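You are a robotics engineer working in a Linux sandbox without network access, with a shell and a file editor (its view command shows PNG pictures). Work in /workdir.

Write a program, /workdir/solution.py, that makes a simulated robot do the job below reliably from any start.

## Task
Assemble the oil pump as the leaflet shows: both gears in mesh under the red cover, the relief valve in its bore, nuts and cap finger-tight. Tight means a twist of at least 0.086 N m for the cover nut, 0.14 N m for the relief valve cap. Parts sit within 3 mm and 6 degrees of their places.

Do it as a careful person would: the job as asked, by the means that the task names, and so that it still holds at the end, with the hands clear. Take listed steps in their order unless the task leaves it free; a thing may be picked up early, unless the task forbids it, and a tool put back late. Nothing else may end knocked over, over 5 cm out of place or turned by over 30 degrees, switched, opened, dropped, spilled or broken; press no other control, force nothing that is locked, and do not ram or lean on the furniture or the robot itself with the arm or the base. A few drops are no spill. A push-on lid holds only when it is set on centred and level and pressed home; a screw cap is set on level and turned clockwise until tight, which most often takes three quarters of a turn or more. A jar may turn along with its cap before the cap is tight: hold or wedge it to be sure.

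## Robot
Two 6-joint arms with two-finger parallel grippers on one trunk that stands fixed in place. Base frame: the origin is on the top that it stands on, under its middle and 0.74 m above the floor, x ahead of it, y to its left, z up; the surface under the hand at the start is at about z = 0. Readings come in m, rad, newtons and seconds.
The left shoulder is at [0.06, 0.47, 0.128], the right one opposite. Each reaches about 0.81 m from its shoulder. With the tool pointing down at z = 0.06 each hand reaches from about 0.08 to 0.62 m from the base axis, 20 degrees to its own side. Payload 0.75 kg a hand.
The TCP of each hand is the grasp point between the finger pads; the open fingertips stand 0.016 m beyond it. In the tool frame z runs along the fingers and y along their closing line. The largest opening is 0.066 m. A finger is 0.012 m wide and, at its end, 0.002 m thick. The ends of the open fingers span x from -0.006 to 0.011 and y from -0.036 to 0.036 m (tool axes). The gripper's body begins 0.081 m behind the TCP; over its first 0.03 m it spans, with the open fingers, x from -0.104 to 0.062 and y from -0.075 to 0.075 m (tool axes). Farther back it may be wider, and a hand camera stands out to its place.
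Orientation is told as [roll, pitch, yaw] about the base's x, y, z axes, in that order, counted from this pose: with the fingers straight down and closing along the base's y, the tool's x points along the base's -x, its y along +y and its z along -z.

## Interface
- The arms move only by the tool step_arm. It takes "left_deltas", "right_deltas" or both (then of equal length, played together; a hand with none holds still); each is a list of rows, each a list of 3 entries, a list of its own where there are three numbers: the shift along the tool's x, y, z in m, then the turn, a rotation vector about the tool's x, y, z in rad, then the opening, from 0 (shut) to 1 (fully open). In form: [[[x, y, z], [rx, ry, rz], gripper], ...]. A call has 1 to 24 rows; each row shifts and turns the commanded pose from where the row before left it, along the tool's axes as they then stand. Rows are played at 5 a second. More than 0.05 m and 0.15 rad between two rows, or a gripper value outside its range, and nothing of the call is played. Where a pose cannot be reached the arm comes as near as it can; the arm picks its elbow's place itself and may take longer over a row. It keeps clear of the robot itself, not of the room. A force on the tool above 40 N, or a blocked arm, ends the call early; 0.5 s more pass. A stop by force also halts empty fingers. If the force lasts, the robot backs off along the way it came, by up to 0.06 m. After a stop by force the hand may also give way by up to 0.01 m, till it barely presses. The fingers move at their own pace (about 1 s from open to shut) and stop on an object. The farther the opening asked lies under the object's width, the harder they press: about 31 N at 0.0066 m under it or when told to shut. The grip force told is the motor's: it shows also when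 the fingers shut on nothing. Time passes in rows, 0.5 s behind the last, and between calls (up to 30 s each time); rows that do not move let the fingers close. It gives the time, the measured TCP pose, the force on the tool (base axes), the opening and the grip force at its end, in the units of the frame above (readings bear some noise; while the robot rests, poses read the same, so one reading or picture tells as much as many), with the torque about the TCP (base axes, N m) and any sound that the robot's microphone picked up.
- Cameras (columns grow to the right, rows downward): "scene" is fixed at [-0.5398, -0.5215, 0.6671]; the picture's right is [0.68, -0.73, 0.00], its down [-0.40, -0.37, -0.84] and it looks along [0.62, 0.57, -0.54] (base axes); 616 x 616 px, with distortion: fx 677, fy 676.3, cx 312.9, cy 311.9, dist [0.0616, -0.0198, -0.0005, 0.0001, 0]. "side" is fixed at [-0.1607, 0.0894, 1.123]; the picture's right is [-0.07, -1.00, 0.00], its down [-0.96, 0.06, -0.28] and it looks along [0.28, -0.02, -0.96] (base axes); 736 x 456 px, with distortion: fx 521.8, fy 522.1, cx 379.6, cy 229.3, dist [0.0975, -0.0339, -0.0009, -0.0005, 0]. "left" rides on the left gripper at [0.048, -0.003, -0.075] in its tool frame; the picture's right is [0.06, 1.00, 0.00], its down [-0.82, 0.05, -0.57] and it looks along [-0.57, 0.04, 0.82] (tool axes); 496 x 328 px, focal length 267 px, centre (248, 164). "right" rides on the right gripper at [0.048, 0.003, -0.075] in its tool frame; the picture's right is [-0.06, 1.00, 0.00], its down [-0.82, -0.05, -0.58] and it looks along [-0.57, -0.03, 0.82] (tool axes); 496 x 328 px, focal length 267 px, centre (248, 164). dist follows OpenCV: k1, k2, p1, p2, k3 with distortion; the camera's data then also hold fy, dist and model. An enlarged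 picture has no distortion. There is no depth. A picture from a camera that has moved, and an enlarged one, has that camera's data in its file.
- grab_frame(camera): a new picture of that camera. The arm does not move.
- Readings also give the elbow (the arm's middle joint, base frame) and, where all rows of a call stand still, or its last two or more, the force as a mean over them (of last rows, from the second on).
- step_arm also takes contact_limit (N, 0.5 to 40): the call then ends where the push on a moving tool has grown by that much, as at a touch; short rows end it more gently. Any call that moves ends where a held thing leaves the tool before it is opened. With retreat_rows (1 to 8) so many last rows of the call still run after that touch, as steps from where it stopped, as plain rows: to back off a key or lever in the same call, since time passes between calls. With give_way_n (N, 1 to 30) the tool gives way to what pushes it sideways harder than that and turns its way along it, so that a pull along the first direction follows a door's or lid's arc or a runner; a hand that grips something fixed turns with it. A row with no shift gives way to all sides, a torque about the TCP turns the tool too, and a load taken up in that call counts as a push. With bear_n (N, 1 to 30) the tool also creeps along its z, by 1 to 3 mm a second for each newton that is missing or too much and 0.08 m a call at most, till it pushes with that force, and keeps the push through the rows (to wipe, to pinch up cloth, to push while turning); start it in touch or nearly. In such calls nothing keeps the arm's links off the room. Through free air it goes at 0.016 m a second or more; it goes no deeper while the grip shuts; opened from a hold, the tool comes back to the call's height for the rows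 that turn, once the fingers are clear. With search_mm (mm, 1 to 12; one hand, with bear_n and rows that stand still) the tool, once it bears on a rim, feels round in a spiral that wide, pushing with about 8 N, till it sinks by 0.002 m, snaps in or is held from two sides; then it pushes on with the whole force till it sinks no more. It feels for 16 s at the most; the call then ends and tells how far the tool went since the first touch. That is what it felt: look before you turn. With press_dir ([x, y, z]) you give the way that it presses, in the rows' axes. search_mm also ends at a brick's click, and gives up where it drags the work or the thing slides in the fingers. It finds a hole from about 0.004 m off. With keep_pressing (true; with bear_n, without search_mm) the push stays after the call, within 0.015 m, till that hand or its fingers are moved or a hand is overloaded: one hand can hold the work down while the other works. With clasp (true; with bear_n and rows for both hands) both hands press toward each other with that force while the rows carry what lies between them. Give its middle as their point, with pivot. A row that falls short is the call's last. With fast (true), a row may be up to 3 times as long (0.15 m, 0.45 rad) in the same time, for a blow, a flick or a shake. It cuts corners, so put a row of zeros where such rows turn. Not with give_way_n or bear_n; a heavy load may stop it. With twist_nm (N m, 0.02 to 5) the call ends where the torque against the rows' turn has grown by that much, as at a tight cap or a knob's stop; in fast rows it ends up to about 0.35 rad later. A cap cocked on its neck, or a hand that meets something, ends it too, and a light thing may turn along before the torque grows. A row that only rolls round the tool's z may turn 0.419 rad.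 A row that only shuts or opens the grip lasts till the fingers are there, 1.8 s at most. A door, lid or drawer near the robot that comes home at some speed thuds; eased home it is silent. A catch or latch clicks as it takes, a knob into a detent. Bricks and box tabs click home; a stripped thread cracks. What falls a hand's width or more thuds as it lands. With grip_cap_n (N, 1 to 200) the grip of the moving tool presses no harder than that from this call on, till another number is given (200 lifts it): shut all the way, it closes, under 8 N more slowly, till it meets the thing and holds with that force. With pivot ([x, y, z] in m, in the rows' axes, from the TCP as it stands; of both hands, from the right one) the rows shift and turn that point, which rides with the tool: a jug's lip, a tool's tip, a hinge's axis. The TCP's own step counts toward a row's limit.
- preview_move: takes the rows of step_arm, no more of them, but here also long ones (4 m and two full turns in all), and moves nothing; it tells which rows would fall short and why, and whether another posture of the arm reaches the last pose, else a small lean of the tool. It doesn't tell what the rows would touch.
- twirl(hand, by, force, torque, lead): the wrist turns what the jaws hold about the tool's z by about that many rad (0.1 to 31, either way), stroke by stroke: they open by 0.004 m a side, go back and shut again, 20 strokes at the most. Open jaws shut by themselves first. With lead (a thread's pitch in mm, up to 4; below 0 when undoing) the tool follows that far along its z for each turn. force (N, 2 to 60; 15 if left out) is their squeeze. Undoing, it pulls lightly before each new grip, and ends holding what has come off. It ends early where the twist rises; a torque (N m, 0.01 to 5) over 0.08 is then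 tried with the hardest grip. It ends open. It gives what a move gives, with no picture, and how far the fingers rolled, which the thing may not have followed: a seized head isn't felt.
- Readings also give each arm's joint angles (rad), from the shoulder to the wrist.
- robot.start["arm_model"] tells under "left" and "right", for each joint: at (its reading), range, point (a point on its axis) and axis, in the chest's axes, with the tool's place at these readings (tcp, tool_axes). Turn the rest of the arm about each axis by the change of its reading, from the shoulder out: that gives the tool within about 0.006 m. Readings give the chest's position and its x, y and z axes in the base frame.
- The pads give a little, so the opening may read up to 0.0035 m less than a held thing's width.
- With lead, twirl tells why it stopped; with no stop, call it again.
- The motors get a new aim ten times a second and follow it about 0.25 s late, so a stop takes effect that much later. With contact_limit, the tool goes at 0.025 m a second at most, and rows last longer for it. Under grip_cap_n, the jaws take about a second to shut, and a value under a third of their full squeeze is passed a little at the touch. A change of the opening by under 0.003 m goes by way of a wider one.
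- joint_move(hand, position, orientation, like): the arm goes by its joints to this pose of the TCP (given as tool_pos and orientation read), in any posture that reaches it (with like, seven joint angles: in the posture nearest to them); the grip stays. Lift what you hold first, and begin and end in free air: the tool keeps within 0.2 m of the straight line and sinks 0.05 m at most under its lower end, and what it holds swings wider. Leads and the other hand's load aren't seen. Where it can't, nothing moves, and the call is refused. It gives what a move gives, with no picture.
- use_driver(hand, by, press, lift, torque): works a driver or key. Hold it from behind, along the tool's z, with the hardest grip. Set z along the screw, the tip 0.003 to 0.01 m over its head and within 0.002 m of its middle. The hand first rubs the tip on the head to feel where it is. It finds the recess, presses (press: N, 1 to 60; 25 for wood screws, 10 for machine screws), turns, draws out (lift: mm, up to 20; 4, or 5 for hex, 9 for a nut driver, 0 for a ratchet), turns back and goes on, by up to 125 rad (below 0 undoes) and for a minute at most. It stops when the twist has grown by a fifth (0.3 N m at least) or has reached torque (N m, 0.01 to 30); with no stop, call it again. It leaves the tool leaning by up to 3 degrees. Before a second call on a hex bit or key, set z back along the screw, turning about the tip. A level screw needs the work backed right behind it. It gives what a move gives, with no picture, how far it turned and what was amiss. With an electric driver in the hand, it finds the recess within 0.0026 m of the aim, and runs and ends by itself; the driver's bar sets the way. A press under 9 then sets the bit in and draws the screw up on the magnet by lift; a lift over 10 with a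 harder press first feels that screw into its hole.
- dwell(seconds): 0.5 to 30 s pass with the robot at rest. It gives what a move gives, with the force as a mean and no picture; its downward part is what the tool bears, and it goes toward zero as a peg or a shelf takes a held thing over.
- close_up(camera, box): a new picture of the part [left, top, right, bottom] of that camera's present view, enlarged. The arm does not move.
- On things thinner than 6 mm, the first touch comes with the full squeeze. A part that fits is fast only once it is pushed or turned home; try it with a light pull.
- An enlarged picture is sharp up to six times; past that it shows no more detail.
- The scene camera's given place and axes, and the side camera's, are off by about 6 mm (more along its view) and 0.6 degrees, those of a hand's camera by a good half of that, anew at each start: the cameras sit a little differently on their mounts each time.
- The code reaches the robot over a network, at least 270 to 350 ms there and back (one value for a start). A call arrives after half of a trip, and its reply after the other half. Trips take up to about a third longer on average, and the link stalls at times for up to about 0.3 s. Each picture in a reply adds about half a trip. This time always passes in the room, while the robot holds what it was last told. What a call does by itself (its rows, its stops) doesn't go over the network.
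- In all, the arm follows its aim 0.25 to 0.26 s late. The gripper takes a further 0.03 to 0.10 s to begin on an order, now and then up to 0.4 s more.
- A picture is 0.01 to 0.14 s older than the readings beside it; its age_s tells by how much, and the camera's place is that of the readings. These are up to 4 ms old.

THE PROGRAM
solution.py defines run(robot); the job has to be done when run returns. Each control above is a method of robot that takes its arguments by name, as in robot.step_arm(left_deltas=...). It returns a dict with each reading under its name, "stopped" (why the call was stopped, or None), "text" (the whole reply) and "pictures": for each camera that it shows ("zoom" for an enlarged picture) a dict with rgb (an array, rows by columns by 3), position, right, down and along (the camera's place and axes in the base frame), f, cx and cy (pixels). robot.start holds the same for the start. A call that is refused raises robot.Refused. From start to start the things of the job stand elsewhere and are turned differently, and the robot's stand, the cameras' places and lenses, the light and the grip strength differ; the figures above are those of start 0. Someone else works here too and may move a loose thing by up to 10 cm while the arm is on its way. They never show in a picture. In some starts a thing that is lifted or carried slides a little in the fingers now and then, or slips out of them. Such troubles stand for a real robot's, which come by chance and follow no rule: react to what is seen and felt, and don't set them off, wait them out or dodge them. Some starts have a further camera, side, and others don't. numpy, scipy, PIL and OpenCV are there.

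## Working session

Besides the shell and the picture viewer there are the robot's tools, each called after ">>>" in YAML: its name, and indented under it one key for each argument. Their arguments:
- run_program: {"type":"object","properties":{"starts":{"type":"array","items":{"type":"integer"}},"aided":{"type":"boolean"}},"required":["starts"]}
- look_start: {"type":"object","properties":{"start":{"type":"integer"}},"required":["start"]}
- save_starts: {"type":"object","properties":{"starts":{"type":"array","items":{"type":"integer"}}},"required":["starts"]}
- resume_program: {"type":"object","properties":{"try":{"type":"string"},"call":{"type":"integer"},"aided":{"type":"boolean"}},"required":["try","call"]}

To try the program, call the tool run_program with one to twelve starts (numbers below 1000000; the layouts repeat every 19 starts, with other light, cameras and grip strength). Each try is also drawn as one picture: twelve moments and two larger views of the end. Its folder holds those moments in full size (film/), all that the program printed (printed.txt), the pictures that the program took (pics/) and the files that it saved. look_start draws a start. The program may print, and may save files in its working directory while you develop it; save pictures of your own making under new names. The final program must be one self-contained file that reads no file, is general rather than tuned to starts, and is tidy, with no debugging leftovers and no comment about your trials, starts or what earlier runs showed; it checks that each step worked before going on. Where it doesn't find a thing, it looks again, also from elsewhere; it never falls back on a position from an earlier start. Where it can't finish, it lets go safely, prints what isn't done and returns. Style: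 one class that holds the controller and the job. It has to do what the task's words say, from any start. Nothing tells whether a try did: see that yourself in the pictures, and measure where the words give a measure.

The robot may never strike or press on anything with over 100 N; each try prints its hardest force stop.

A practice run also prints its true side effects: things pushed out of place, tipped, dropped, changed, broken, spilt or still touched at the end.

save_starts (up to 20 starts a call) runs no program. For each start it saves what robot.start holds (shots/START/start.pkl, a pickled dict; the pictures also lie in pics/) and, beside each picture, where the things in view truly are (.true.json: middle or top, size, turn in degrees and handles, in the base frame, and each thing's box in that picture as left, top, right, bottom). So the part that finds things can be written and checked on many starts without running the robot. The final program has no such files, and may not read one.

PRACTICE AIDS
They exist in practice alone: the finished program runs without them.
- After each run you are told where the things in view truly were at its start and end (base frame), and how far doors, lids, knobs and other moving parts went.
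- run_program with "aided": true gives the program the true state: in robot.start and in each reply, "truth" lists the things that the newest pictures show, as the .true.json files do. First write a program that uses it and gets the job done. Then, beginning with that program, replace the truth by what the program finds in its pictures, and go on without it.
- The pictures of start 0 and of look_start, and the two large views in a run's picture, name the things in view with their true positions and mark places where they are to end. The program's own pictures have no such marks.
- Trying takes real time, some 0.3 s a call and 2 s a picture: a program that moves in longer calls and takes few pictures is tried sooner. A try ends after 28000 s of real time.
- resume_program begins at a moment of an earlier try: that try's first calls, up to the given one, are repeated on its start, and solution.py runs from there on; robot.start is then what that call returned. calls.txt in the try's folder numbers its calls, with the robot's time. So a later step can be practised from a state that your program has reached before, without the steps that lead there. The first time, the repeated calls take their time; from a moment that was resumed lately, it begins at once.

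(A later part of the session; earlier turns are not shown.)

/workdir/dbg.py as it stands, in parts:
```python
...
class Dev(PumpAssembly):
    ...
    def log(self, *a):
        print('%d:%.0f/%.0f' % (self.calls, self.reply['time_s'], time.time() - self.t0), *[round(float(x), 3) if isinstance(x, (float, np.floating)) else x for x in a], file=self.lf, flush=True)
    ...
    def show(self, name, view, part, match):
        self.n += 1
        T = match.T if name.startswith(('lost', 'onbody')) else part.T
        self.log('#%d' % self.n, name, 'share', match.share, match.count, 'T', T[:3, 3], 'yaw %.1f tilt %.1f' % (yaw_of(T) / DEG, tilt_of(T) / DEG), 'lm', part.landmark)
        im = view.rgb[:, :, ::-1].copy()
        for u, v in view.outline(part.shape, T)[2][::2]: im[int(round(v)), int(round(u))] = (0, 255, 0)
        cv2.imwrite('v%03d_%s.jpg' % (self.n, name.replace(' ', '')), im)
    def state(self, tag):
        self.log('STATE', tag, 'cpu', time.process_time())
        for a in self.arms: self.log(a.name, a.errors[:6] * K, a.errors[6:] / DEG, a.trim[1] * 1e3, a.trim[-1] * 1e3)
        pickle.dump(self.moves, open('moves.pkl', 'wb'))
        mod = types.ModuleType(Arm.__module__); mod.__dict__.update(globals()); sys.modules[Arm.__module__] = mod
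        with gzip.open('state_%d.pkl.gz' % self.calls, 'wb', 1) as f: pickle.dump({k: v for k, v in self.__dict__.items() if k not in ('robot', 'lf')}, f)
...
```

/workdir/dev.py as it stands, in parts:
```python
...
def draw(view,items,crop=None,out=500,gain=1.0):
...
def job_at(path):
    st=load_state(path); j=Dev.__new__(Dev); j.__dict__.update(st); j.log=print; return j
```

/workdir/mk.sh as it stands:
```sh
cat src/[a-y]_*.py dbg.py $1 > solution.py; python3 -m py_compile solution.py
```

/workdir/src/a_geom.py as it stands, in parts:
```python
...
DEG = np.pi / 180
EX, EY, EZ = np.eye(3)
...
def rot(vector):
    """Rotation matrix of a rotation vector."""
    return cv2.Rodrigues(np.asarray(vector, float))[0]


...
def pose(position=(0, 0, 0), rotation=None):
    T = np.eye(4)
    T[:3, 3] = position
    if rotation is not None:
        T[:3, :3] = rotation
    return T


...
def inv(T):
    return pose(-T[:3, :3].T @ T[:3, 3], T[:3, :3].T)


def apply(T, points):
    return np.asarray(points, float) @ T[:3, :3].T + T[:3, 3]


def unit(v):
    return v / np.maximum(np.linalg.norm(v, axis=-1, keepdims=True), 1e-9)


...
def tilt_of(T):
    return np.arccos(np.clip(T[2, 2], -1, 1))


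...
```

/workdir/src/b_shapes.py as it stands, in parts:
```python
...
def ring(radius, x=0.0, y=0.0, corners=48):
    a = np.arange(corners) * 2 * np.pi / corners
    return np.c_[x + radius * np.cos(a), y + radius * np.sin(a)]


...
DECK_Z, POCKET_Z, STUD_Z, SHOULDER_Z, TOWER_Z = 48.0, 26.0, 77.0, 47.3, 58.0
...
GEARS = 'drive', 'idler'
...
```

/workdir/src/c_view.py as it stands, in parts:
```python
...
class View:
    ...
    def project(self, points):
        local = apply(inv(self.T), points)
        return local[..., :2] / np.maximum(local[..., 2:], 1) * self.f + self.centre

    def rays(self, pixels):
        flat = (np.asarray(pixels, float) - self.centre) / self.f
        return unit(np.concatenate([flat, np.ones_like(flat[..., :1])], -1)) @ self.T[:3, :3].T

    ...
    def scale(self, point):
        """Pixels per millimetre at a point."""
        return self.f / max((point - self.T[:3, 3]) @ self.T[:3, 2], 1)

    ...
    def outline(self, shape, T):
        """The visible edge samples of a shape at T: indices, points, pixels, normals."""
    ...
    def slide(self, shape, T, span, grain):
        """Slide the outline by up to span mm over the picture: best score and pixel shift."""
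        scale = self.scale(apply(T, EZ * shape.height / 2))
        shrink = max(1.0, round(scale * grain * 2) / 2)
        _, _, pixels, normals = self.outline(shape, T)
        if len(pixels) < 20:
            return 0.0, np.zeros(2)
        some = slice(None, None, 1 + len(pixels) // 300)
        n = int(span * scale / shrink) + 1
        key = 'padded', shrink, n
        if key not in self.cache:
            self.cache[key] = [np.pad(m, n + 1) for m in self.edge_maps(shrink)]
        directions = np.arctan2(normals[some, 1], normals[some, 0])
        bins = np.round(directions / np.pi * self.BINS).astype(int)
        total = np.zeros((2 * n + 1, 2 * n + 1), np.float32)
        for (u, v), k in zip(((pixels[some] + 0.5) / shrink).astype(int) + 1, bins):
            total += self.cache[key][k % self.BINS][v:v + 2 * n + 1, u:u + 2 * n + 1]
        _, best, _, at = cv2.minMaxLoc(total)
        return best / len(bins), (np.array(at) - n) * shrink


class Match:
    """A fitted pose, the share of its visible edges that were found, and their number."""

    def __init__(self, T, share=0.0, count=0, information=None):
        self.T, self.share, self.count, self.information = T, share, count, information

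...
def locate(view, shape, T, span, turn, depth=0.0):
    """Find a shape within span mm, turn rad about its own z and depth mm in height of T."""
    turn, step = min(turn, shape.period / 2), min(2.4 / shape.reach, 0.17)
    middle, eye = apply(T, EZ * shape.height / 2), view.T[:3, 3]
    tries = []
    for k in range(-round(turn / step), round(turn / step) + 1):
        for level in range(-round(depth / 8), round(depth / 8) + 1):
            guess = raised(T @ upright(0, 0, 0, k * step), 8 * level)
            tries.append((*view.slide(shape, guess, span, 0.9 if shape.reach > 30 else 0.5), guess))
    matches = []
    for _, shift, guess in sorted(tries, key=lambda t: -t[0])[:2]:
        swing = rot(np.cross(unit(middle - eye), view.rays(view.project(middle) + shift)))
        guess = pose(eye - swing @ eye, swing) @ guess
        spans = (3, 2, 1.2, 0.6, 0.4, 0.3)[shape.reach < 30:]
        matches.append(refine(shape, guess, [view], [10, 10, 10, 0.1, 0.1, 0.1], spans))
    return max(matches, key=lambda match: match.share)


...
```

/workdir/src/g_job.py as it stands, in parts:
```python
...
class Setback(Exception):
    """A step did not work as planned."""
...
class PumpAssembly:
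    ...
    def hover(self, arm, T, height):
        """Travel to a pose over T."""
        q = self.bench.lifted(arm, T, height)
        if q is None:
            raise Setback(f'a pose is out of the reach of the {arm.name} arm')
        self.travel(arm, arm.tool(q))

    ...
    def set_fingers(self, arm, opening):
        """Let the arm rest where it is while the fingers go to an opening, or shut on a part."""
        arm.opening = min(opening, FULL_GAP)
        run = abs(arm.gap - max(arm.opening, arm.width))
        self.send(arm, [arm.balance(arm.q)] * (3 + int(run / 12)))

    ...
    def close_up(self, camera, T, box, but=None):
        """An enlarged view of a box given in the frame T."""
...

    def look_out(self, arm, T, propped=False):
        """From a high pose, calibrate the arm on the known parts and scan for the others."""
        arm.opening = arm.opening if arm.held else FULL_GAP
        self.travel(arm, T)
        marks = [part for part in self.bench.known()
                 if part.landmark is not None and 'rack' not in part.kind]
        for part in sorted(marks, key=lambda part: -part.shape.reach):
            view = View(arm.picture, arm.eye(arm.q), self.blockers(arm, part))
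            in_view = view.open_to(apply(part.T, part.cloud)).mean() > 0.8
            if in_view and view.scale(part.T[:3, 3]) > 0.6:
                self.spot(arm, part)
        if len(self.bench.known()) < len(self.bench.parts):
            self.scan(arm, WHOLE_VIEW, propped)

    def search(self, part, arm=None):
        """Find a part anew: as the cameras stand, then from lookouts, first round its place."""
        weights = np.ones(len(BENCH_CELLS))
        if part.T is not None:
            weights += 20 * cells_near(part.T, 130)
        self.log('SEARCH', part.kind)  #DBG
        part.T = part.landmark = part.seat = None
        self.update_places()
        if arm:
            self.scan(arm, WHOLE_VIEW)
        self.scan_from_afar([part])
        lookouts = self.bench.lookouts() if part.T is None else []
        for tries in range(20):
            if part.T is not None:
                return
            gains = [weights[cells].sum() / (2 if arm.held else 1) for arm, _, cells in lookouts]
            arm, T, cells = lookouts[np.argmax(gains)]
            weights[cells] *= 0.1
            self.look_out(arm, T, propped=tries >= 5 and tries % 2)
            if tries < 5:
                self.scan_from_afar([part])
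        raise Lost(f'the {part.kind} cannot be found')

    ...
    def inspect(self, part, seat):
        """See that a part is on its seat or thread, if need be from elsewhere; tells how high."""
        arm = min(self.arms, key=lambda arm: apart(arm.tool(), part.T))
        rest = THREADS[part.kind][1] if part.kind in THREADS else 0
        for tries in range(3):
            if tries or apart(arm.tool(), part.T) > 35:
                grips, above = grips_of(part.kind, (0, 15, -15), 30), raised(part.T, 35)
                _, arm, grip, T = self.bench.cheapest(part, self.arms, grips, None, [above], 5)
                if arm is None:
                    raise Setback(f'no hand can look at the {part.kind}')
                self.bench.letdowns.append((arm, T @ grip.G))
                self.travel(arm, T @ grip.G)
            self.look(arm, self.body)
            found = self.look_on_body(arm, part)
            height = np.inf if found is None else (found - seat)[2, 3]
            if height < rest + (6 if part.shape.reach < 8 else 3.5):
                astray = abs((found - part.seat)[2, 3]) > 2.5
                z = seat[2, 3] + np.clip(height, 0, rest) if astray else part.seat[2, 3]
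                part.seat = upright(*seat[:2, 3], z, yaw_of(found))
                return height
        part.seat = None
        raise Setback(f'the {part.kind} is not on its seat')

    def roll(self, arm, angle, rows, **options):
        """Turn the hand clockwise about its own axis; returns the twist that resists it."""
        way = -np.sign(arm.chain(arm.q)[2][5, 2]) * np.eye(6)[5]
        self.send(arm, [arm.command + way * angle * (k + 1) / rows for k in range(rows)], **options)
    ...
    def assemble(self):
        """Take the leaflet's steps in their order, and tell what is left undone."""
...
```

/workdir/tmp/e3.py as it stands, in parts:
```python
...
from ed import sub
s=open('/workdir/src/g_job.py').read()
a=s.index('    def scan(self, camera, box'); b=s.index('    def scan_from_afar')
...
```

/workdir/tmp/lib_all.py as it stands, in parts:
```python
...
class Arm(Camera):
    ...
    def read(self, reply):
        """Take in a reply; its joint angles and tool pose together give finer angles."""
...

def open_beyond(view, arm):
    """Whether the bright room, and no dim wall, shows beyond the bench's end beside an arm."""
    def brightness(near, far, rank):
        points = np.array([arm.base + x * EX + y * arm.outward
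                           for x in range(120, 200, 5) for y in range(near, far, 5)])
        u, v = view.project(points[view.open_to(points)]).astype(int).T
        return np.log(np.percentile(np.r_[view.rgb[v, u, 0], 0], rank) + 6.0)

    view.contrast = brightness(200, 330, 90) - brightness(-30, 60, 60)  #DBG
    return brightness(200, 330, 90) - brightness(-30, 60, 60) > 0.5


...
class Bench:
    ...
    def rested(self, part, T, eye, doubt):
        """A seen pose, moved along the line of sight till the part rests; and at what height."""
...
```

```bash
cd /workdir && cp tmp/good_036.py solution.py; for d in runs/040*; do echo == $d; grep "SETBACK\|INDUCED\|FAILED\|FELL" $d/log.txt | grep -v "SETBACK induced\|FAILED .* left" | sed 's/\[[^]]*\] (/(/' | cut -c1-100 | head -14; done
```

```text
== runs/040_start171
96:207/354 INDUCED idler ([0.157, -0.026, 0.051], 50.0, 34, [0.014, 0.087])
128:272/426 INDUCED cover ([0.159, -0.025, 0.092], 103.0, 5, [0.074, 0.111])
162:343/495 INDUCED nut ([0.156, -0.01, 0.11], -65.0, 5, [0.103, 0.117])
199:423/570 INDUCED plunger ([0.082, -0.065, 0.007], -137.0, 90, [-0.001, 0.015])
218:458/604 INDUCED spring ([0.089, -0.095, 0.006], 138.0, 90, [-0.002, 0.014])
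238:495/632 INDUCED cap ([0.011, -0.101, 0.014], 51.0, 90, [-0.007, 0.034])
== runs/040_start173
132:278/515 INDUCED cover ([0.207, 0.012, 0.092], 114.0, 5, [0.074, 0.111])
169:358/612 INDUCED nut ([0.175, 0.03, 0.096], 69.0, 5, [0.09, 0.103])
204:427/689 INDUCED plunger ([0.167, -0.016, 0.067], -137.0, 62, [0.05, 0.084])
241:499/760 INDUCED spring ([0.178, -0.047, 0.022], 157.0, 0, [0.008, 0.036])
278:576/833 INDUCED cap ([0.05, -0.048, 0.017], -152.0, 180, [0.0, 0.034])
== runs/040_start174
266:486/779 INDUCED spring ([-0.359, -0.62, -0.734], 76.0, 90, [-0.741, -0.727])
383:743/991 FAILED spring the spring cannot be found
408:794/1027 INDUCED cap ([0.114, -0.351, 0.014], -49.0, 90, [-0.007, 0.034])
== runs/040_start175
83:201/367 SETBACK the idler was not where it had been
221:466/623 INDUCED nut ([0.012, -0.242, 0.008], 14.0, 106, [-0.002, 0.019])
268:552/696 INDUCED nut ([0.068, -0.22, 0.006], -128.0, 180, [0.0, 0.011])
297:627/766 SETBACK the nut calls for another grip
370:764/901 INDUCED plunger ([0.151, -0.335, 0.066], 158.0, 69, [0.051, 0.082])
399:824/947 INDUCED spring ([0.252, -0.298, 0.014], -161.0, 0, [0.0, 0.028])
419:861/979 INDUCED cap ([0.294, -0.314, 0.014], -17.0, 90, [-0.007, 0.034])
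== runs/040_start176
160:325/599 INDUCED nut ([0.174, -0.095, 0.006], -111.0, 0, [0.0, 0.011])
183:368/654 INDUCED nut ([0.153, -0.05, 0.006], 126.0, 180, [0.0, 0.011])
285:592/922 INDUCED plunger ([0.188, -0.081, 0.015], -160.0, 122, [-0.003, 0.032])
737:1249/1780 SETBACK the plunger was not where it had been
949:1540/2164 SETBACK the plunger was not where it had been
1152:1804/2572 SETBACK the plunger was not where it had been
1154:1837/2582 SETBACK the plunger calls for another grip
1400:2217/3052 SETBACK the plunger was not where it had been
1406:2240/3066 SETBACK the plunger was not where it had been
1678:2672/3607 SETBACK no hand can take the plunger
1685:2700/3624 SETBACK the plunger calls for another grip
1802:3001/3921 INDUCED plunger ([0.208, -0.055, 0.007], -178.0, 90, [-0.003, 0.017])
1874:3109/4068 SETBACK the plunger was not where it had been
1900:3174/4117 FAILED plunger it did not work after several tries
== runs/040_start177
255:470/659 INDUCED spring ([0.163, -0.19, 0.006], -94.0, 90, [-0.002, 0.014])
304:568/743 INDUCED spring ([0.099, -0.124, 0.022], 30.0, 0, [0.008, 0.036])
335:627/788 INDUCED cap ([0.089, 0.043, 0.014], 58.0, 90, [0.0, 0.027])
== runs/040_start178
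76:190/410 SETBACK the drive did not go in
177:350/633 INDUCED nut ([0.121, 0.033, 0.006], -24.0, 0, [0.0, 0.011])
212:425/720 INDUCED nut ([0.127, 0.034, 0.006], 125.0, 0, [0.0, 0.011])
248:494/828 SETBACK the nut has shifted in the fingers
303:596/917 INDUCED plunger ([0.204, 0.062, 0.007], 40.0, 90, [0.0, 0.014])
373:729/1028 INDUCED plunger ([0.148, 0.147, 0.015], -159.0, 90, [0.007, 0.023])
407:798/1083 INDUCED spring ([0.224, 0.118, 0.006], 104.0, 90, [-0.002, 0.014])
429:838/1112 INDUCED cap ([0.255, -0.001, 0.014], 122.0, 90, [0.0, 0.027])
== runs/040_start182
237:435/545 INDUCED spring ([0.215, -0.134, 0.062], 104.0, 0, [0.048, 0.076])
263:479/581 SETBACK the right arm was stopped: stopped in row 8 (right hand): the held thing left th
314:570/668 INDUCED cap ([0.198, -0.168, 0.014], 91.0, 90, [-0.007, 0.034])
== runs/040_start183
100:232/398 INDUCED idler ([0.213, -0.002, 0.053], -156.0, 38, [0.017, 0.088])
130:294/463 INDUCED cover ([0.187, 0.016, 0.079], 15.0, 58, [0.048, 0.11])
158:350/517 INDUCED nut ([0.253, -0.15, 0.008], 43.0, 104, [-0.006, 0.022])
177:385/550 INDUCED plunger ([0.183, 0.103, 0.007], -83.0, 90, [-0.003, 0.017])
200:431/583 INDUCED spring ([0.266, 0.14, 0.006], 142.0, 90, [-0.001, 0.013])
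221:472/616 INDUCED cap ([0.161, 0.072, 0.014], -12.0, 94, [-0.007, 0.035])
== runs/040_start184
66:155/247 INDUCED drive ([0.236, -0.122, 0.057], -165.0, 40, [0.013, 0.102])
98:218/314 INDUCED idler ([0.238, -0.081, 0.055], -125.0, 29, [0.02, 0.091])
130:286/377 INDUCED cover ([0.214, -0.086, 0.08], 93.0, 35, [0.05, 0.111])
162:349/430 INDUCED nut ([0.302, -0.05, 0.008], -61.0, 106, [-0.002, 0.019])
181:385/459 INDUCED plunger ([0.149, -0.097, 0.007], 54.0, 90, [-0.003, 0.017])
202:422/487 INDUCED spring ([0.129, 0.011, 0.006], -130.0, 90, [-0.002, 0.014])
221:457/510 INDUCED cap ([0.158, -0.191, 0.014], -165.0, 90, [-0.007, 0.034])
== runs/040_start185
100:203/317 INDUCED idler ([0.139, -0.13, 0.054], 16.0, 38, [0.016, 0.091])
151:291/402 INDUCED cover ([0.162, -0.037, 0.035], -86.0, 42, [-0.013, 0.084])
174:331/435 INDUCED nut ([0.173, -0.249, 0.006], 16.0, 0, [0.0, 0.011])
193:363/459 INDUCED plunger ([0.186, -0.119, 0.026], -173.0, 0, [0.008, 0.044])
227:432/512 INDUCED spring ([0.3, -0.159, 0.006], 171.0, 90, [-0.002, 0.014])
248:469/538 INDUCED cap ([0.269, -0.207, 0.014], -108.0, 90, [-0.007, 0.034])
== runs/040_start187
68:154/258 INDUCED drive ([0.166, -0.058, 0.059], 64.0, 30, [0.014, 0.103])
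98:213/325 INDUCED idler ([0.128, -0.047, 0.058], -174.0, 38, [0.021, 0.094])
129:274/384 INDUCED cover ([0.151, -0.079, 0.089], 174.0, 40, [0.046, 0.133])
162:346/448 INDUCED nut ([-0.031, 0.043, 0.008], -113.0, 104, [-0.006, 0.022])
181:382/479 INDUCED plunger ([0.303, -0.419, 0.007], -75.0, 90, [-0.002, 0.016])
203:428/514 INDUCED spring ([0.146, -0.166, 0.02], -167.0, 90, [0.013, 0.027])
225:469/543 INDUCED cap ([0.147, -0.083, 0.064], 122.0, 47, [0.038, 0.091])
```

```bash
cd /workdir && cat > t56.py <<'E'
from dev import *
def cases():
    for d in sorted(glob.glob('runs/040*')):
        for l in open(d+'/log.txt'):
            if 'STATE CASE' in l: yield d,int(l.split(':')[0])
def recognise_on(view, body, part, log=None):
    shape, eye, tries = part.shape, view.T[:3, 3], []
    bare = copy.copy(view)
    bare.blockers = [blocker for blocker in view.blockers if blocker[0] is not body.shape]
    explained = cKDTree(bare.outline(body.shape, body.T)[2])
    for s,T in body.shape.riders: explained=cKDTree(np.vstack([explained.data,bare.outline(s, body.T@T)[2]]))
    middle = apply(body.T, (0, 10, 60))
    for tilt in np.arange(0, 181, 15) * DEG:
        for axis in ring(tilt, corners=int(30 * np.sin(tilt)) + 1):
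            T = pose(rotation=rot(np.r_[axis, 0]) @ body.T[:3, :3])
            T = pose(middle - part.middle(T)) @ T
            score, shift = bare.slide(shape, T, 70, 0.4 + shape.reach / 60)
            swing = rot(np.cross(unit(middle - eye), view.rays(view.project(middle) + shift)))
            tries.append((score, pose(eye - swing @ eye, swing) @ T))
    out=[]
    for score, T in sorted(tries, key=lambda t: -t[0])[:12]:
        match = locate(bare, shape, T, 3, 0.33, 0)
        T,h=log(part,match.T,eye,15)
        m=locate(view,shape,T,2,0)
        px=view.outline(shape,m.T)[2]
        own=(explained.query(px)[0]>0.6*view.scale(middle)).mean() if len(px) else 0
        out.append((score,match,m,own,h))
    return out
if __name__=='__main__':
  ims=[]
  for d,c in list(cases())[int(sys.argv[1])::2]:
    j=job_at(f'{d}/state_{c}.pkl.gz'); i,t,views=j.case; part=j.bench.parts[i]
    if t is None or t['foot_top_z'][0]<0.005: continue
    for k in (0,3,4):
        v=views[k]; t0=time.time(); P=np.array(t['centre'])*1000
        out=recognise_on(v,j.body,part,j.bench.rested)
        good=lambda o:np.linalg.norm(part.middle(o[2].T)-P)<14 and min(abs(tilt_of(o[2].T)/DEG-x) for x in (t['tilt'],180-t['tilt']))<10
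        f=lambda o:'sc %.2f sh %.2f/%.2f n %d/%d own %.2f d %.0f'%(o[0],o[1].share,o[2].share,o[1].count,o[2].count,o[3],np.linalg.norm(part.middle(o[2].T)-P)) if o else '-'
        key=lambda o:o[2].share*o[2].count
        print(d[14:],c,part.kind,t['tilt'],'v',k,'| G',f(max(filter(good,out),key=key,default=None)),'| B',f(max((o for o in out if not good(o)),key=key,default=None)),'%.0fs'%(time.time()-t0),flush=True)
        if k==3: ims.append(draw(v,[(part.shape,max(out,key=key)[2].T)],None,400))
  pickle.dump(ims,open('tmp/ims%s.pkl'%sys.argv[1],'wb'))
E
cat mont.py; (OMP_NUM_THREADS=1 timeout 400 python3 t56.py 0 > tmp/a0.txt 2>&1 & OMP_NUM_THREADS=1 timeout 400 python3 t56.py 1 > tmp/a1.txt 2>&1; wait); sort -k3,3 -k1,2 -s tmp/a0.txt tmp/a1.txt
```

```text
import sys,cv2,numpy as np,os
def mont(files,out,n=3,w=None,label=True):
    ims=[]
    for f in files:
        im=cv2.imread(f) if isinstance(f,str) else f
        if w: im=cv2.resize(im,(w,int(im.shape[0]*w/im.shape[1])),interpolation=cv2.INTER_CUBIC if w>im.shape[1] else cv2.INTER_AREA)
        im=im.copy()
        if label and isinstance(f,str): cv2.putText(im,os.path.basename(f),(4,14),0,.45,(0,255,255),1)
        ims.append(im)
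    H=max(i.shape[0] for i in ims);W=max(i.shape[1] for i in ims)
    ims=[cv2.copyMakeBorder(i,0,H-i.shape[0],0,W-i.shape[1],0) for i in ims]
    n=min(n,len(ims))
    while len(ims)%n: ims.append(ims[0]*0)
    cv2.imwrite(out,np.vstack([np.hstack(ims[j:j+n]) for j in range(0,len(ims),n)]))
if __name__=='__main__':
    mont(sys.argv[4:],sys.argv[1],int(sys.argv[2]),int(sys.argv[3]) or None)
187 237 cap 47 v 0 | G sc 0.32 sh 0.79/0.80 n 452/452 own 0.81 d 4 | B sc 0.28 sh 0.60/0.62 n 445/414 own 0.84 d 27 5s
187 237 cap 47 v 3 | G sc 0.38 sh 0.86/0.88 n 382/371 own 0.76 d 8 | B sc 0.31 sh 0.53/0.52 n 504/517 own 0.96 d 28 5s
187 237 cap 47 v 4 | G sc 0.24 sh 0.64/0.62 n 466/467 own 0.78 d 5 | B sc 0.28 sh 0.60/0.57 n 518/515 own 0.80 d 48 5s
171 141 cover 5 v 0 | G sc 0.35 sh 0.48/0.89 n 561/520 own 0.88 d 5 | B sc 0.33 sh 0.47/0.30 n 562/552 own 0.89 d 10 6s
171 141 cover 5 v 3 | G sc 0.38 sh 0.92/0.92 n 657/657 own 0.91 d 4 | B sc 0.29 sh 0.38/0.44 n 580/580 own 0.90 d 6 7s
171 141 cover 5 v 4 | G - | B sc 0.31 sh 0.34/0.43 n 593/595 own 0.85 d 15 6s
173 145 cover 5 v 0 | G sc 0.28 sh 0.45/0.93 n 554/444 own 0.80 d 4 | B sc 0.29 sh 0.39/0.30 n 632/549 own 0.82 d 14 7s
173 145 cover 5 v 3 | G sc 0.32 sh 0.45/0.87 n 689/689 own 0.92 d 3 | B sc 0.31 sh 0.40/0.70 n 363/343 own 0.86 d 20 7s
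173 145 cover 5 v 4 | G sc 0.30 sh 0.47/0.93 n 657/649 own 0.78 d 3 | B sc 0.32 sh 0.93/0.34 n 649/648 own 0.79 d 23 7s
183 139 cover 58 v 0 | G sc 0.32 sh 0.89/0.89 n 546/546 own 0.85 d 1 | B sc 0.28 sh 0.47/0.48 n 401/383 own 0.69 d 41 7s
183 139 cover 58 v 3 | G sc 0.39 sh 0.66/0.66 n 587/526 own 0.88 d 14 | B sc 0.33 sh 0.53/0.60 n 407/392 own 0.94 d 16 7s
183 139 cover 58 v 4 | G sc 0.45 sh 0.82/0.82 n 579/580 own 0.94 d 2 | B sc 0.31 sh 0.75/0.70 n 367/370 own 0.94 d 15 7s
184 140 cover 35 v 0 | G sc 0.38 sh 0.50/0.44 n 302/295 own 0.94 d 12 | B sc 0.31 sh 0.44/0.42 n 436/427 own 0.90 d 35 6s
184 140 cover 35 v 3 | G sc 0.31 sh 0.93/0.93 n 654/655 own 0.94 d 1 | B sc 0.27 sh 0.52/0.57 n 454/456 own 0.94 d 24 7s
184 140 cover 35 v 4 | G sc 0.30 sh 0.89/0.90 n 523/521 own 0.91 d 1 | B sc 0.50 sh 0.51/0.57 n 326/409 own 0.99 d 63 6s
187 141 cover 40 v 0 | G sc 0.37 sh 0.54/0.91 n 524/506 own 0.90 d 5 | B sc 0.31 sh 0.45/0.44 n 523/518 own 0.90 d 20 7s
187 141 cover 40 v 3 | G sc 0.28 sh 0.84/0.85 n 583/580 own 0.97 d 5 | B sc 0.32 sh 0.59/0.59 n 406/406 own 0.96 d 4 7s
187 141 cover 40 v 4 | G sc 0.30 sh 0.90/0.90 n 617/617 own 0.89 d 5 | B sc 0.29 sh 0.54/0.53 n 325/325 own 0.97 d 63 8s
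184 76 drive 40 v 0 | G sc 0.23 sh 0.69/0.69 n 716/712 own 0.91 d 3 | B sc 0.23 sh 0.44/0.45 n 774/773 own 0.74 d 37 9s
184 76 drive 40 v 3 | G - | B sc 0.21 sh 0.46/0.47 n 727/750 own 0.78 d 53 9s
184 76 drive 40 v 4 | G sc 0.27 sh 0.64/0.66 n 814/758 own 0.88 d 1 | B sc 0.26 sh 0.59/0.59 n 792/754 own 0.88 d 10 10s
187 80 drive 30 v 0 | G sc 0.22 sh 0.68/0.68 n 654/653 own 0.91 d 7 | B sc 0.22 sh 0.41/0.43 n 780/748 own 0.71 d 35 8s
187 80 drive 30 v 3 | G sc 0.23 sh 0.55/0.58 n 818/737 own 0.90 d 12 | B sc 0.20 sh 0.54/0.54 n 746/742 own 0.90 d 16 9s
187 80 drive 30 v 4 | G sc 0.33 sh 0.74/0.76 n 677/668 own 0.89 d 6 | B sc 0.19 sh 0.33/0.33 n 729/731 own 0.98 d 79 9s
171 109 idler 34 v 0 | G sc 0.24 sh 0.72/0.71 n 635/636 own 0.79 d 5 | B sc 0.27 sh 0.44/0.43 n 554/566 own 0.64 d 51 7s
171 109 idler 34 v 3 | G sc 0.25 sh 0.72/0.73 n 581/576 own 0.88 d 6 | B sc 0.23 sh 0.48/0.45 n 627/596 own 0.87 d 11 8s
171 109 idler 34 v 4 | G sc 0.24 sh 0.53/0.49 n 699/637 own 0.72 d 10 | B sc 0.29 sh 0.52/0.52 n 618/589 own 0.72 d 6 8s
183 109 idler 38 v 0 | G sc 0.23 sh 0.49/0.47 n 684/662 own 0.85 d 6 | B sc 0.24 sh 0.38/0.43 n 566/550 own 0.62 d 26 8s
183 109 idler 38 v 3 | G sc 0.25 sh 0.76/0.76 n 504/497 own 0.88 d 3 | B sc 0.27 sh 0.46/0.47 n 660/607 own 0.90 d 13 8s
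183 109 idler 38 v 4 | G sc 0.23 sh 0.71/0.72 n 650/637 own 0.82 d 2 | B sc 0.26 sh 0.54/0.51 n 597/585 own 0.65 d 47 8s
184 108 idler 29 v 0 | G sc 0.23 sh 0.79/0.78 n 535/535 own 0.84 d 2 | B sc 0.26 sh 0.54/0.54 n 631/637 own 0.84 d 25 7s
184 108 idler 29 v 3 | G sc 0.24 sh 0.49/0.47 n 607/583 own 0.89 d 6 | B sc 0.25 sh 0.53/0.51 n 580/588 own 0.70 d 46 8s
184 108 idler 29 v 4 | G sc 0.21 sh 0.71/0.71 n 680/678 own 0.83 d 3 | B sc 0.22 sh 0.50/0.49 n 612/608 own 0.87 d 31 8s
185 111 idler 38 v 0 | G sc 0.29 sh 0.84/0.84 n 534/538 own 0.86 d 3 | B sc 0.26 sh 0.51/0.49 n 591/605 own 0.56 d 28 8s
185 111 idler 38 v 3 | G sc 0.26 sh 0.72/0.76 n 632/615 own 0.81 d 3 | B sc 0.25 sh 0.49/0.47 n 637/626 own 0.74 d 30 8s
185 111 idler 38 v 4 | G - | B sc 0.27 sh 0.50/0.47 n 619/600 own 0.60 d 56 8s
187 110 idler 38 v 0 | G sc 0.26 sh 0.73/0.73 n 617/617 own 0.89 d 6 | B sc 0.27 sh 0.40/0.40 n 586/550 own 0.70 d 57 8s
187 110 idler 38 v 3 | G sc 0.23 sh 0.71/0.71 n 628/629 own 0.87 d 6 | B sc 0.25 sh 0.57/0.63 n 637/558 own 0.89 d 29 8s
187 110 idler 38 v 4 | G sc 0.25 sh 0.51/0.51 n 627/624 own 0.93 d 8 | B sc 0.26 sh 0.53/0.57 n 657/624 own 0.84 d 40 8s
171 175 nut 5 v 0 | G - | B sc 0.42 sh 0.75/0.76 n 374/379 own 0.45 d 79 4s
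171 175 nut 5 v 3 | G - | B sc 0.49 sh 0.83/0.79 n 260/289 own 0.45 d 81 4s
171 175 nut 5 v 4 | G - | B sc 0.38 sh 0.61/0.75 n 247/363 own 1.00 d 173 4s
173 182 nut 5 v 0 | G - | B sc 0.41 sh 0.75/0.68 n 384/376 own 0.41 d 57 4s
173 182 nut 5 v 3 | G - | B sc 0.43 sh 0.67/0.65 n 309/314 own 0.54 d 55 4s
173 182 nut 5 v 4 | G - | B sc 0.42 sh 0.64/0.68 n 387/371 own 0.52 d 41 4s
173 217 plunger 62 v 0 | G - | B sc 0.34 sh 0.60/0.67 n 231/212 own 0.86 d 61 3s
173 217 plunger 62 v 3 | G - | B sc 0.35 sh 0.61/0.69 n 217/335 own 0.90 d 109 3s
173 217 plunger 62 v 4 | G - | B sc 0.40 sh 0.61/0.57 n 220/238 own 0.79 d 51 3s
175 381 plunger 69 v 0 | G sc 0.29 sh 0.63/0.47 n 271/280 own 0.83 d 12 | B sc 0.31 sh 0.49/0.42 n 275/291 own 0.66 d 73 3s
175 381 plunger 69 v 3 | G - | B sc 0.35 sh 0.69/0.68 n 254/254 own 0.99 d 102 3s
175 381 plunger 69 v 4 | G - | B sc 0.31 sh 0.53/0.56 n 348/348 own 0.50 d 93 3s
178 384 plunger 90 v 0 | G - | B sc 0.36 sh 0.73/0.71 n 219/232 own 0.36 d 54 3s
178 384 plunger 90 v 3 | G - | B sc 0.38 sh 0.75/0.89 n 214/188 own 0.20 d 58 3s
178 384 plunger 90 v 4 | G - | B sc 0.33 sh 0.48/0.57 n 259/283 own 0.43 d 78 3s
185 204 plunger 0 v 0 | G sc 0.42 sh 0.78/0.81 n 210/186 own 0.95 d 4 | B sc 0.38 sh 0.73/0.81 n 230/203 own 0.70 d 38 3s
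185 204 plunger 0 v 3 | G - | B sc 0.36 sh 0.77/0.91 n 230/188 own 0.26 d 38 3s
185 204 plunger 0 v 4 | G - | B sc 0.34 sh 0.59/0.54 n 347/344 own 0.42 d 124 3s
173 254 spring 0 v 0 | G sc 0.37 sh 0.66/0.78 n 356/327 own 0.97 d 7 | B sc 0.42 sh 0.77/0.77 n 349/346 own 1.00 d 9 3s
173 254 spring 0 v 3 | G sc 0.51 sh 0.86/0.86 n 358/295 own 0.98 d 6 | B sc 0.42 sh 0.71/0.76 n 352/326 own 0.97 d 7 3s
173 254 spring 0 v 4 | G - | B sc 0.39 sh 0.64/0.57 n 348/352 own 0.72 d 81 3s
176 1932 spring 90 v 0 | G - | B sc 0.34 sh 0.49/0.70 n 352/344 own 0.25 d 95 3s
176 1932 spring 90 v 3 | G - | B sc 0.37 sh 0.50/0.49 n 347/347 own 0.89 d 69 3s
176 1932 spring 90 v 4 | G - | B sc 0.38 sh 0.44/0.56 n 339/259 own 0.94 d 100 3s
177 316 spring 0 v 0 | G sc 0.42 sh 0.69/0.81 n 352/156 own 1.00 d 5 | B sc 0.35 sh 0.56/0.61 n 298/293 own 0.91 d 21 3s
177 316 spring 0 v 3 | G - | B sc 0.36 sh 0.53/0.60 n 352/353 own 0.24 d 119 3s
177 316 spring 0 v 4 | G - | B sc 0.46 sh 0.73/0.68 n 353/346 own 0.21 d 49 3s
182 247 spring 0 v 0 | G sc 0.46 sh 0.81/0.82 n 229/174 own 0.45 d 7 | B sc 0.36 sh 0.79/0.74 n 355/280 own 0.23 d 53 3s
182 247 spring 0 v 3 | G - | B sc 0.51 sh 0.88/0.81 n 353/346 own 0.60 d 19 3s
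182 247 spring 0 v 4 | G sc 0.38 sh 0.79/0.80 n 349/349 own 0.66 d 11 | B sc 0.50 sh 0.76/0.82 n 299/302 own 0.63 d 18 3s
```

```bash
cd /workdir && rm -rf tmp/src_039 && cp -r src tmp/src_039 && python3 - <<'E'
import glob
def sub(a,b):
    global s
    assert s.count(a)==1,a; s=s.replace(a,b)
p=glob.glob('src/c_*.py')[0]; s=open(p).read()
sub("""        return best / len(bins), (np.array(at) - n) * shrink
""","""        return best / len(bins), (np.array(at) - n) * shrink

    def swing(self, point, shift):
        \"\"\"The turn about the camera that shifts a point's image by so many pixels.\"\"\"
        eye = self.T[:3, 3]
        turn = rot(np.cross(unit(point - eye), self.rays(self.project(point) + shift)))
        return pose(eye - turn @ eye, turn)
""")
sub("    middle, eye = apply(T, EZ * shape.height / 2), view.T[:3, 3]\n","")
sub("""        swing = rot(np.cross(unit(middle - eye), view.rays(view.project(middle) + shift)))
        guess = pose(eye - swing @ eye, swing) @ guess
""","""        guess = view.swing(apply(T, EZ * shape.height / 2), shift) @ guess
""")
open(p,'w').write(s)
p=glob.glob('src/e_*.py')[0]; s=open(p).read()
sub('''def open_beyond(view, arm):''','''def guesses_on(view, body, part):
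    """The likeliest poses, at any tilt, of a part that may have come to lie on the body."""
    bare, middle, tries = copy.copy(view), apply(body.T, (0, 10, DECK_Z + 12)), []
    bare.blockers = [(shape, T) for shape, T in view.blockers if shape is not body.shape]
    for tilt in np.arange(0, 181, 15) * DEG:
        for axis in ring(tilt, corners=int(30 * np.sin(tilt)) + 1):
            T = pose(rotation=rot(np.r_[axis, 0]) @ body.T[:3, :3])
            T = pose(middle - part.middle(T)) @ T
            score, shift = bare.slide(part.shape, T, body.shape.reach, 0.4 + part.shape.reach / 60)
            tries.append((score, view.swing(middle, shift) @ T))
    tries.sort(key=lambda t: -t[0])
    return [locate(bare, part.shape, T, 3, 0.33).T for _, T in tries[:12]]


def open_beyond(view, arm):''')
open(p,'w').write(s)
p='src/g_job.py'; s=open(p).read()
sub('''    def look_out(self, arm, T, propped=False):''','''    def scan_body(self, arm, part):
        """The pose of one of the larger parts if it shows on top of the body, or else None."""
        if self.body.T is None or part.shape.reach < 15:
            return None
        view, matches = self.close_up(arm, self.body.T, self.body.box + (-25, 25), part), []
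        for T in guesses_on(view, self.body, part):
            T, height = self.bench.rested(part, T, view.T[:3, 3], 15)
            matches.append(locate(view, part.shape, T, 2, 0) if height else Match(T))
        match = max(matches, key=lambda match: match.share ** 2 * match.count)
        self.show('lost_scanbody_' + part.kind, view, part, match)  #DBG
        return match.T if match.share > 0.65 and match.count > 300 else None

    def look_out(self, arm, T, propped=False):''')
sub("""        for tries in range(20):
            if part.T is not None:
""","""        for tries in range(20):
            if arm and part.T is None:
                part.T = self.scan_body(arm, part)
            if part.T is not None:
""")
sub("""                return height
        part.seat = None
""","""                return height
            T = self.scan_body(arm, part)
            if T is not None and (tilt_of(T) > 0.25 or (T - part.T)[2, 3] > 18):
                part.T = T
                break
        part.seat = None
""")
open(p,'w').write(s)
E
cat > drop4.py <<'E'
class Drop(Dev):
    def screw(self,part,seat): return True
    def order(self,*a,**k):
        if time.time()-self.t0>1150: raise RuntimeError('time')
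        return super().order(*a,**k)
    def insert(self,arm,seat,engage,enough):
        part=arm.held
        if len(self.fitted)<self.first or part in self.dropped: return super().insert(arm,seat,engage,enough)
        self.dropped.append(part); T=self.body.T@seat@inv(arm.hold)
        way=unit((part.source[:3,3]-T[:3,3])*(1,1,0))*self.rng.uniform(0,15)+self.rng.normal(0,3,3)*(1,1,0)
        self.hover(arm,pose(way)@T,engage+self.rng.uniform(27,45))
        self.set_fingers(arm,arm.width+6); self.set_fingers(arm,0); self.log('INDUCED',part.kind,way,arm.gap); self.attempt=None
        raise Setback('induced')
def run(robot):
    j=Drop(robot); j.dropped=[]; j.rng=np.random.default_rng(int(robot.start['pictures']['scene']['rgb'].sum())); j.first=j.rng.choice([0,0,1,1,2]); j.log('FIRST',j.first)
    del j.steps[3:]
    try: j.assemble()
    except Exception as e: print(repr(e)); j.log(traceback.format_exc())
    j.state('end')
E
cat > t57.py <<'E'
from t56 import *
for d,c in [('runs/040_start185',111),('runs/040_start171',141),('runs/040_start187',80),('runs/040_start178',384),('runs/040_start177',316)]:
    j=job_at(f'{d}/state_{c}.pkl.gz'); i,t,views=j.case; part=j.bench.parts[i]
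    if part.shape.reach<15: part=j.steps[-1][0]
    j.show=lambda n,v,p,m:print(n,round(m.share,2),m.count,end=' ')
    for k in (0,3):
        j.close_up=lambda *a:views[k]; T=j.scan_body(j.arms[0],part); print(None if T is None else (part.middle(T),tilt_of(T)/DEG),t['centre'])
# camera looking away
v=copy.copy(views[3]); v.T=v.T@pose(rotation=rot(EX*2)); v.cache={}; j.close_up=lambda *a:v; print(j.scan_body(j.arms[0],part))
E
python3 t57.py && sh mk.sh drop4.py
```

```text
lost_scanbody_idler 0.84 538 (array([ 140.74, -127.76,   53.37]), np.float64(37.57525253838007)) [0.139, -0.13, 0.054]
lost_scanbody_idler 0.76 615 (array([ 140.54, -127.96,   53.29]), np.float64(38.14256637444588)) [0.139, -0.13, 0.054]
lost_scanbody_cover 0.89 520 (array([161.44, -28.96,  91.97]), np.float64(4.913831477788853)) [0.159, -0.025, 0.092]
lost_scanbody_cover 0.92 657 (array([159.54, -29.3 ,  92.16]), np.float64(5.097507087820865)) [0.159, -0.025, 0.092]
lost_scanbody_drive 0.68 653 (array([167.95, -63.84,  62.76]), np.float64(29.358804967479617)) [0.166, -0.058, 0.059]
lost_scanbody_drive 0.58 737 None [0.166, -0.058, 0.059]
lost_scanbody_cap 0.67 405 (array([168.19, 119.67,  76.8 ]), np.float64(4.794722345438293)) [0.148, 0.147, 0.015]
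lost_scanbody_cap 0.65 455 (array([152.84, 138.39,  43.55]), np.float64(88.69613740951173)) [0.148, 0.147, 0.015]
lost_scanbody_cap 0.63 413 None [0.099, -0.124, 0.022]
lost_scanbody_cap 0.56 493 None [0.099, -0.124, 0.022]
lost_scanbody_cap 0.0 0 None
```

```bash
cd /workdir && python3 - <<'E'
p='src/g_job.py'; s=open(p).read()
a="        return match.T if match.share > 0.65 and match.count > 300 else None\n"
assert a in s
s=s.replace(a,"""        sure = match.share > (0.65 if part.kind in GEARS else 0.77) and match.count > 300
        return match.T if sure else None
""")
open(p,'w').write(s)
E
cat > t57.py <<'E'
from t56 import *
for d,c in list(cases())[int(sys.argv[1])::2]:
    j=job_at(f'{d}/state_{c}.pkl.gz'); i,t,views=j.case; part=j.bench.parts[i]
    if part.kind in GEARS: part=j.steps[2][0]
    elif part.shape.reach<15 and j.steps[2][0].seat is not None: part=j.steps[-1][0]
    else: continue
    j.show=lambda n,v,p,m:print(round(m.share,2),m.count,end=' | '); print(d,c,part.kind,end=' ')
    for k in (0,3,4):
        j.close_up=lambda *a:views[k]; T=j.scan_body(j.arms[0],part)
    print(flush=True)
E
(OMP_NUM_THREADS=1 timeout 200 python3 t57.py 0 > tmp/a0.txt 2>&1 & OMP_NUM_THREADS=1 timeout 200 python3 t57.py 1 > tmp/a1.txt 2>&1; wait); cat tmp/a0.txt tmp/a1.txt; sh mk.sh drop4.py
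```

```text
runs/040_start171 109 cover 0.42 580 | 0.41 591 | 0.52 542 | 
runs/040_start176 1932 cap 0.69 363 | 0.54 402 | 0.6 477 | 
runs/040_start178 188 cap 0.57 472 | 0.62 487 | 0.62 419 | 
runs/040_start182 247 cap 0.66 378 | 0.63 439 | 0.55 515 | 
runs/040_start184 108 cover 0.63 451 | 0.55 629 | 0.62 524 | 
runs/040_start185 111 cover 0.62 240 | 0.39 586 | 0.41 444 | 
runs/040_start187 80 cover 0.33 489 | 0.48 262 | 0.6 346 | 
runs/040_start175 381 cap 0.5 420 | 0.56 435 | 0.62 443 | 
runs/040_start177 316 cap 0.63 413 | 0.56 493 | 0.56 470 | 
runs/040_start178 384 cap 0.67 405 | 0.65 455 | 0.6 471 | 
runs/040_start183 109 cover 0.46 259 | 0.33 669 | 0.51 474 | 
runs/040_start184 76 cover 0.43 484 | 0.47 649 | 0.67 522 | 
runs/040_start187 110 cover 0.37 454 | 0.37 351 | 0.62 397 | 
```

```bash
cd /workdir && ls && cat mk.sh fin.sh && cat drop4.py && wc -l src/* solution.py
```

```text
__pycache__
audit.py
dbg.py
dev.py
dr.py
drop.py
drop2.py
drop3.py
drop4.py
ed.py
ev.sh
exp1.py
exp10.py
exp11.py
exp12.py
exp2.py
exp3.py
exp4.py
exp5.py
exp6.py
exp7.py
exp8.py
exp9.py
fake.py
fin.sh
fric.py
full.py
hs.py
layouts.txt
lg.sh
mk.sh
mont.py
mv.py
ok.py
pics
plot.py
rect.py
runs
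seg.sh
shots
skip.py
solution.py
src
start0
t1.py
t10.py
t11.py
t12.py
t13.py
t14.py
t15.py
t16.py
t17.py
t18.py
t19.py
t2.py
t20.py
t21.py
t22.py
t23.py
t24.py
t25.py
t26.py
t27.py
t28.py
t29.py
t29b.py
t3.py
t30.py
t31.py
t32.py
t33.py
t34.py
t35.py
t36.py
t37.py
t4.py
t40.py
t41.py
t42.py
t43.py
t44.py
t45.py
t46.py
t47.py
t48.py
t49.py
t5.py
t50.py
t51.py
t52.py
t53.py
t54.py
t55.py
t56.py
t57.py
t6.py
t7.py
t8.py
t9.py
tmp
tw.py
var.py
cat src/[a-y]_*.py dbg.py $1 > solution.py; python3 -m py_compile solution.py
cat src/[a-y]_*.py | grep -v '#DBG$' > solution.py; python3 -m py_compile solution.py
class Drop(Dev):
    def screw(self,part,seat): return True
    def order(self,*a,**k):
        if time.time()-self.t0>1150: raise RuntimeError('time')
        return super().order(*a,**k)
    def insert(self,arm,seat,engage,enough):
        part=arm.held
        if len(self.fitted)<self.first or part in self.dropped: return super().insert(arm,seat,engage,enough)
        self.dropped.append(part); T=self.body.T@seat@inv(arm.hold)
        way=unit((part.source[:3,3]-T[:3,3])*(1,1,0))*self.rng.uniform(0,15)+self.rng.normal(0,3,3)*(1,1,0)
        self.hover(arm,pose(way)@T,engage+self.rng.uniform(27,45))
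        self.set_fingers(arm,arm.width+6); self.set_fingers(arm,0); self.log('INDUCED',part.kind,way,arm.gap); self.attempt=None
        raise Setback('induced')
def run(robot):
    j=Drop(robot); j.dropped=[]; j.rng=np.random.default_rng(int(robot.start['pictures']['scene']['rgb'].sum())); j.first=j.rng.choice([0,0,1,1,2]); j.log('FIRST',j.first)
    del j.steps[3:]
    try: j.assemble()
    except Exception as e: print(repr(e)); j.log(traceback.format_exc())
    j.state('end')
   112 src/a_geom.py
   286 src/b_shapes.py
   205 src/c_view.py
   311 src/d_arm.py
   198 src/e_find.py
   371 src/f_bench.py
   817 src/g_job.py
  2362 solution.py
  4662 total
```

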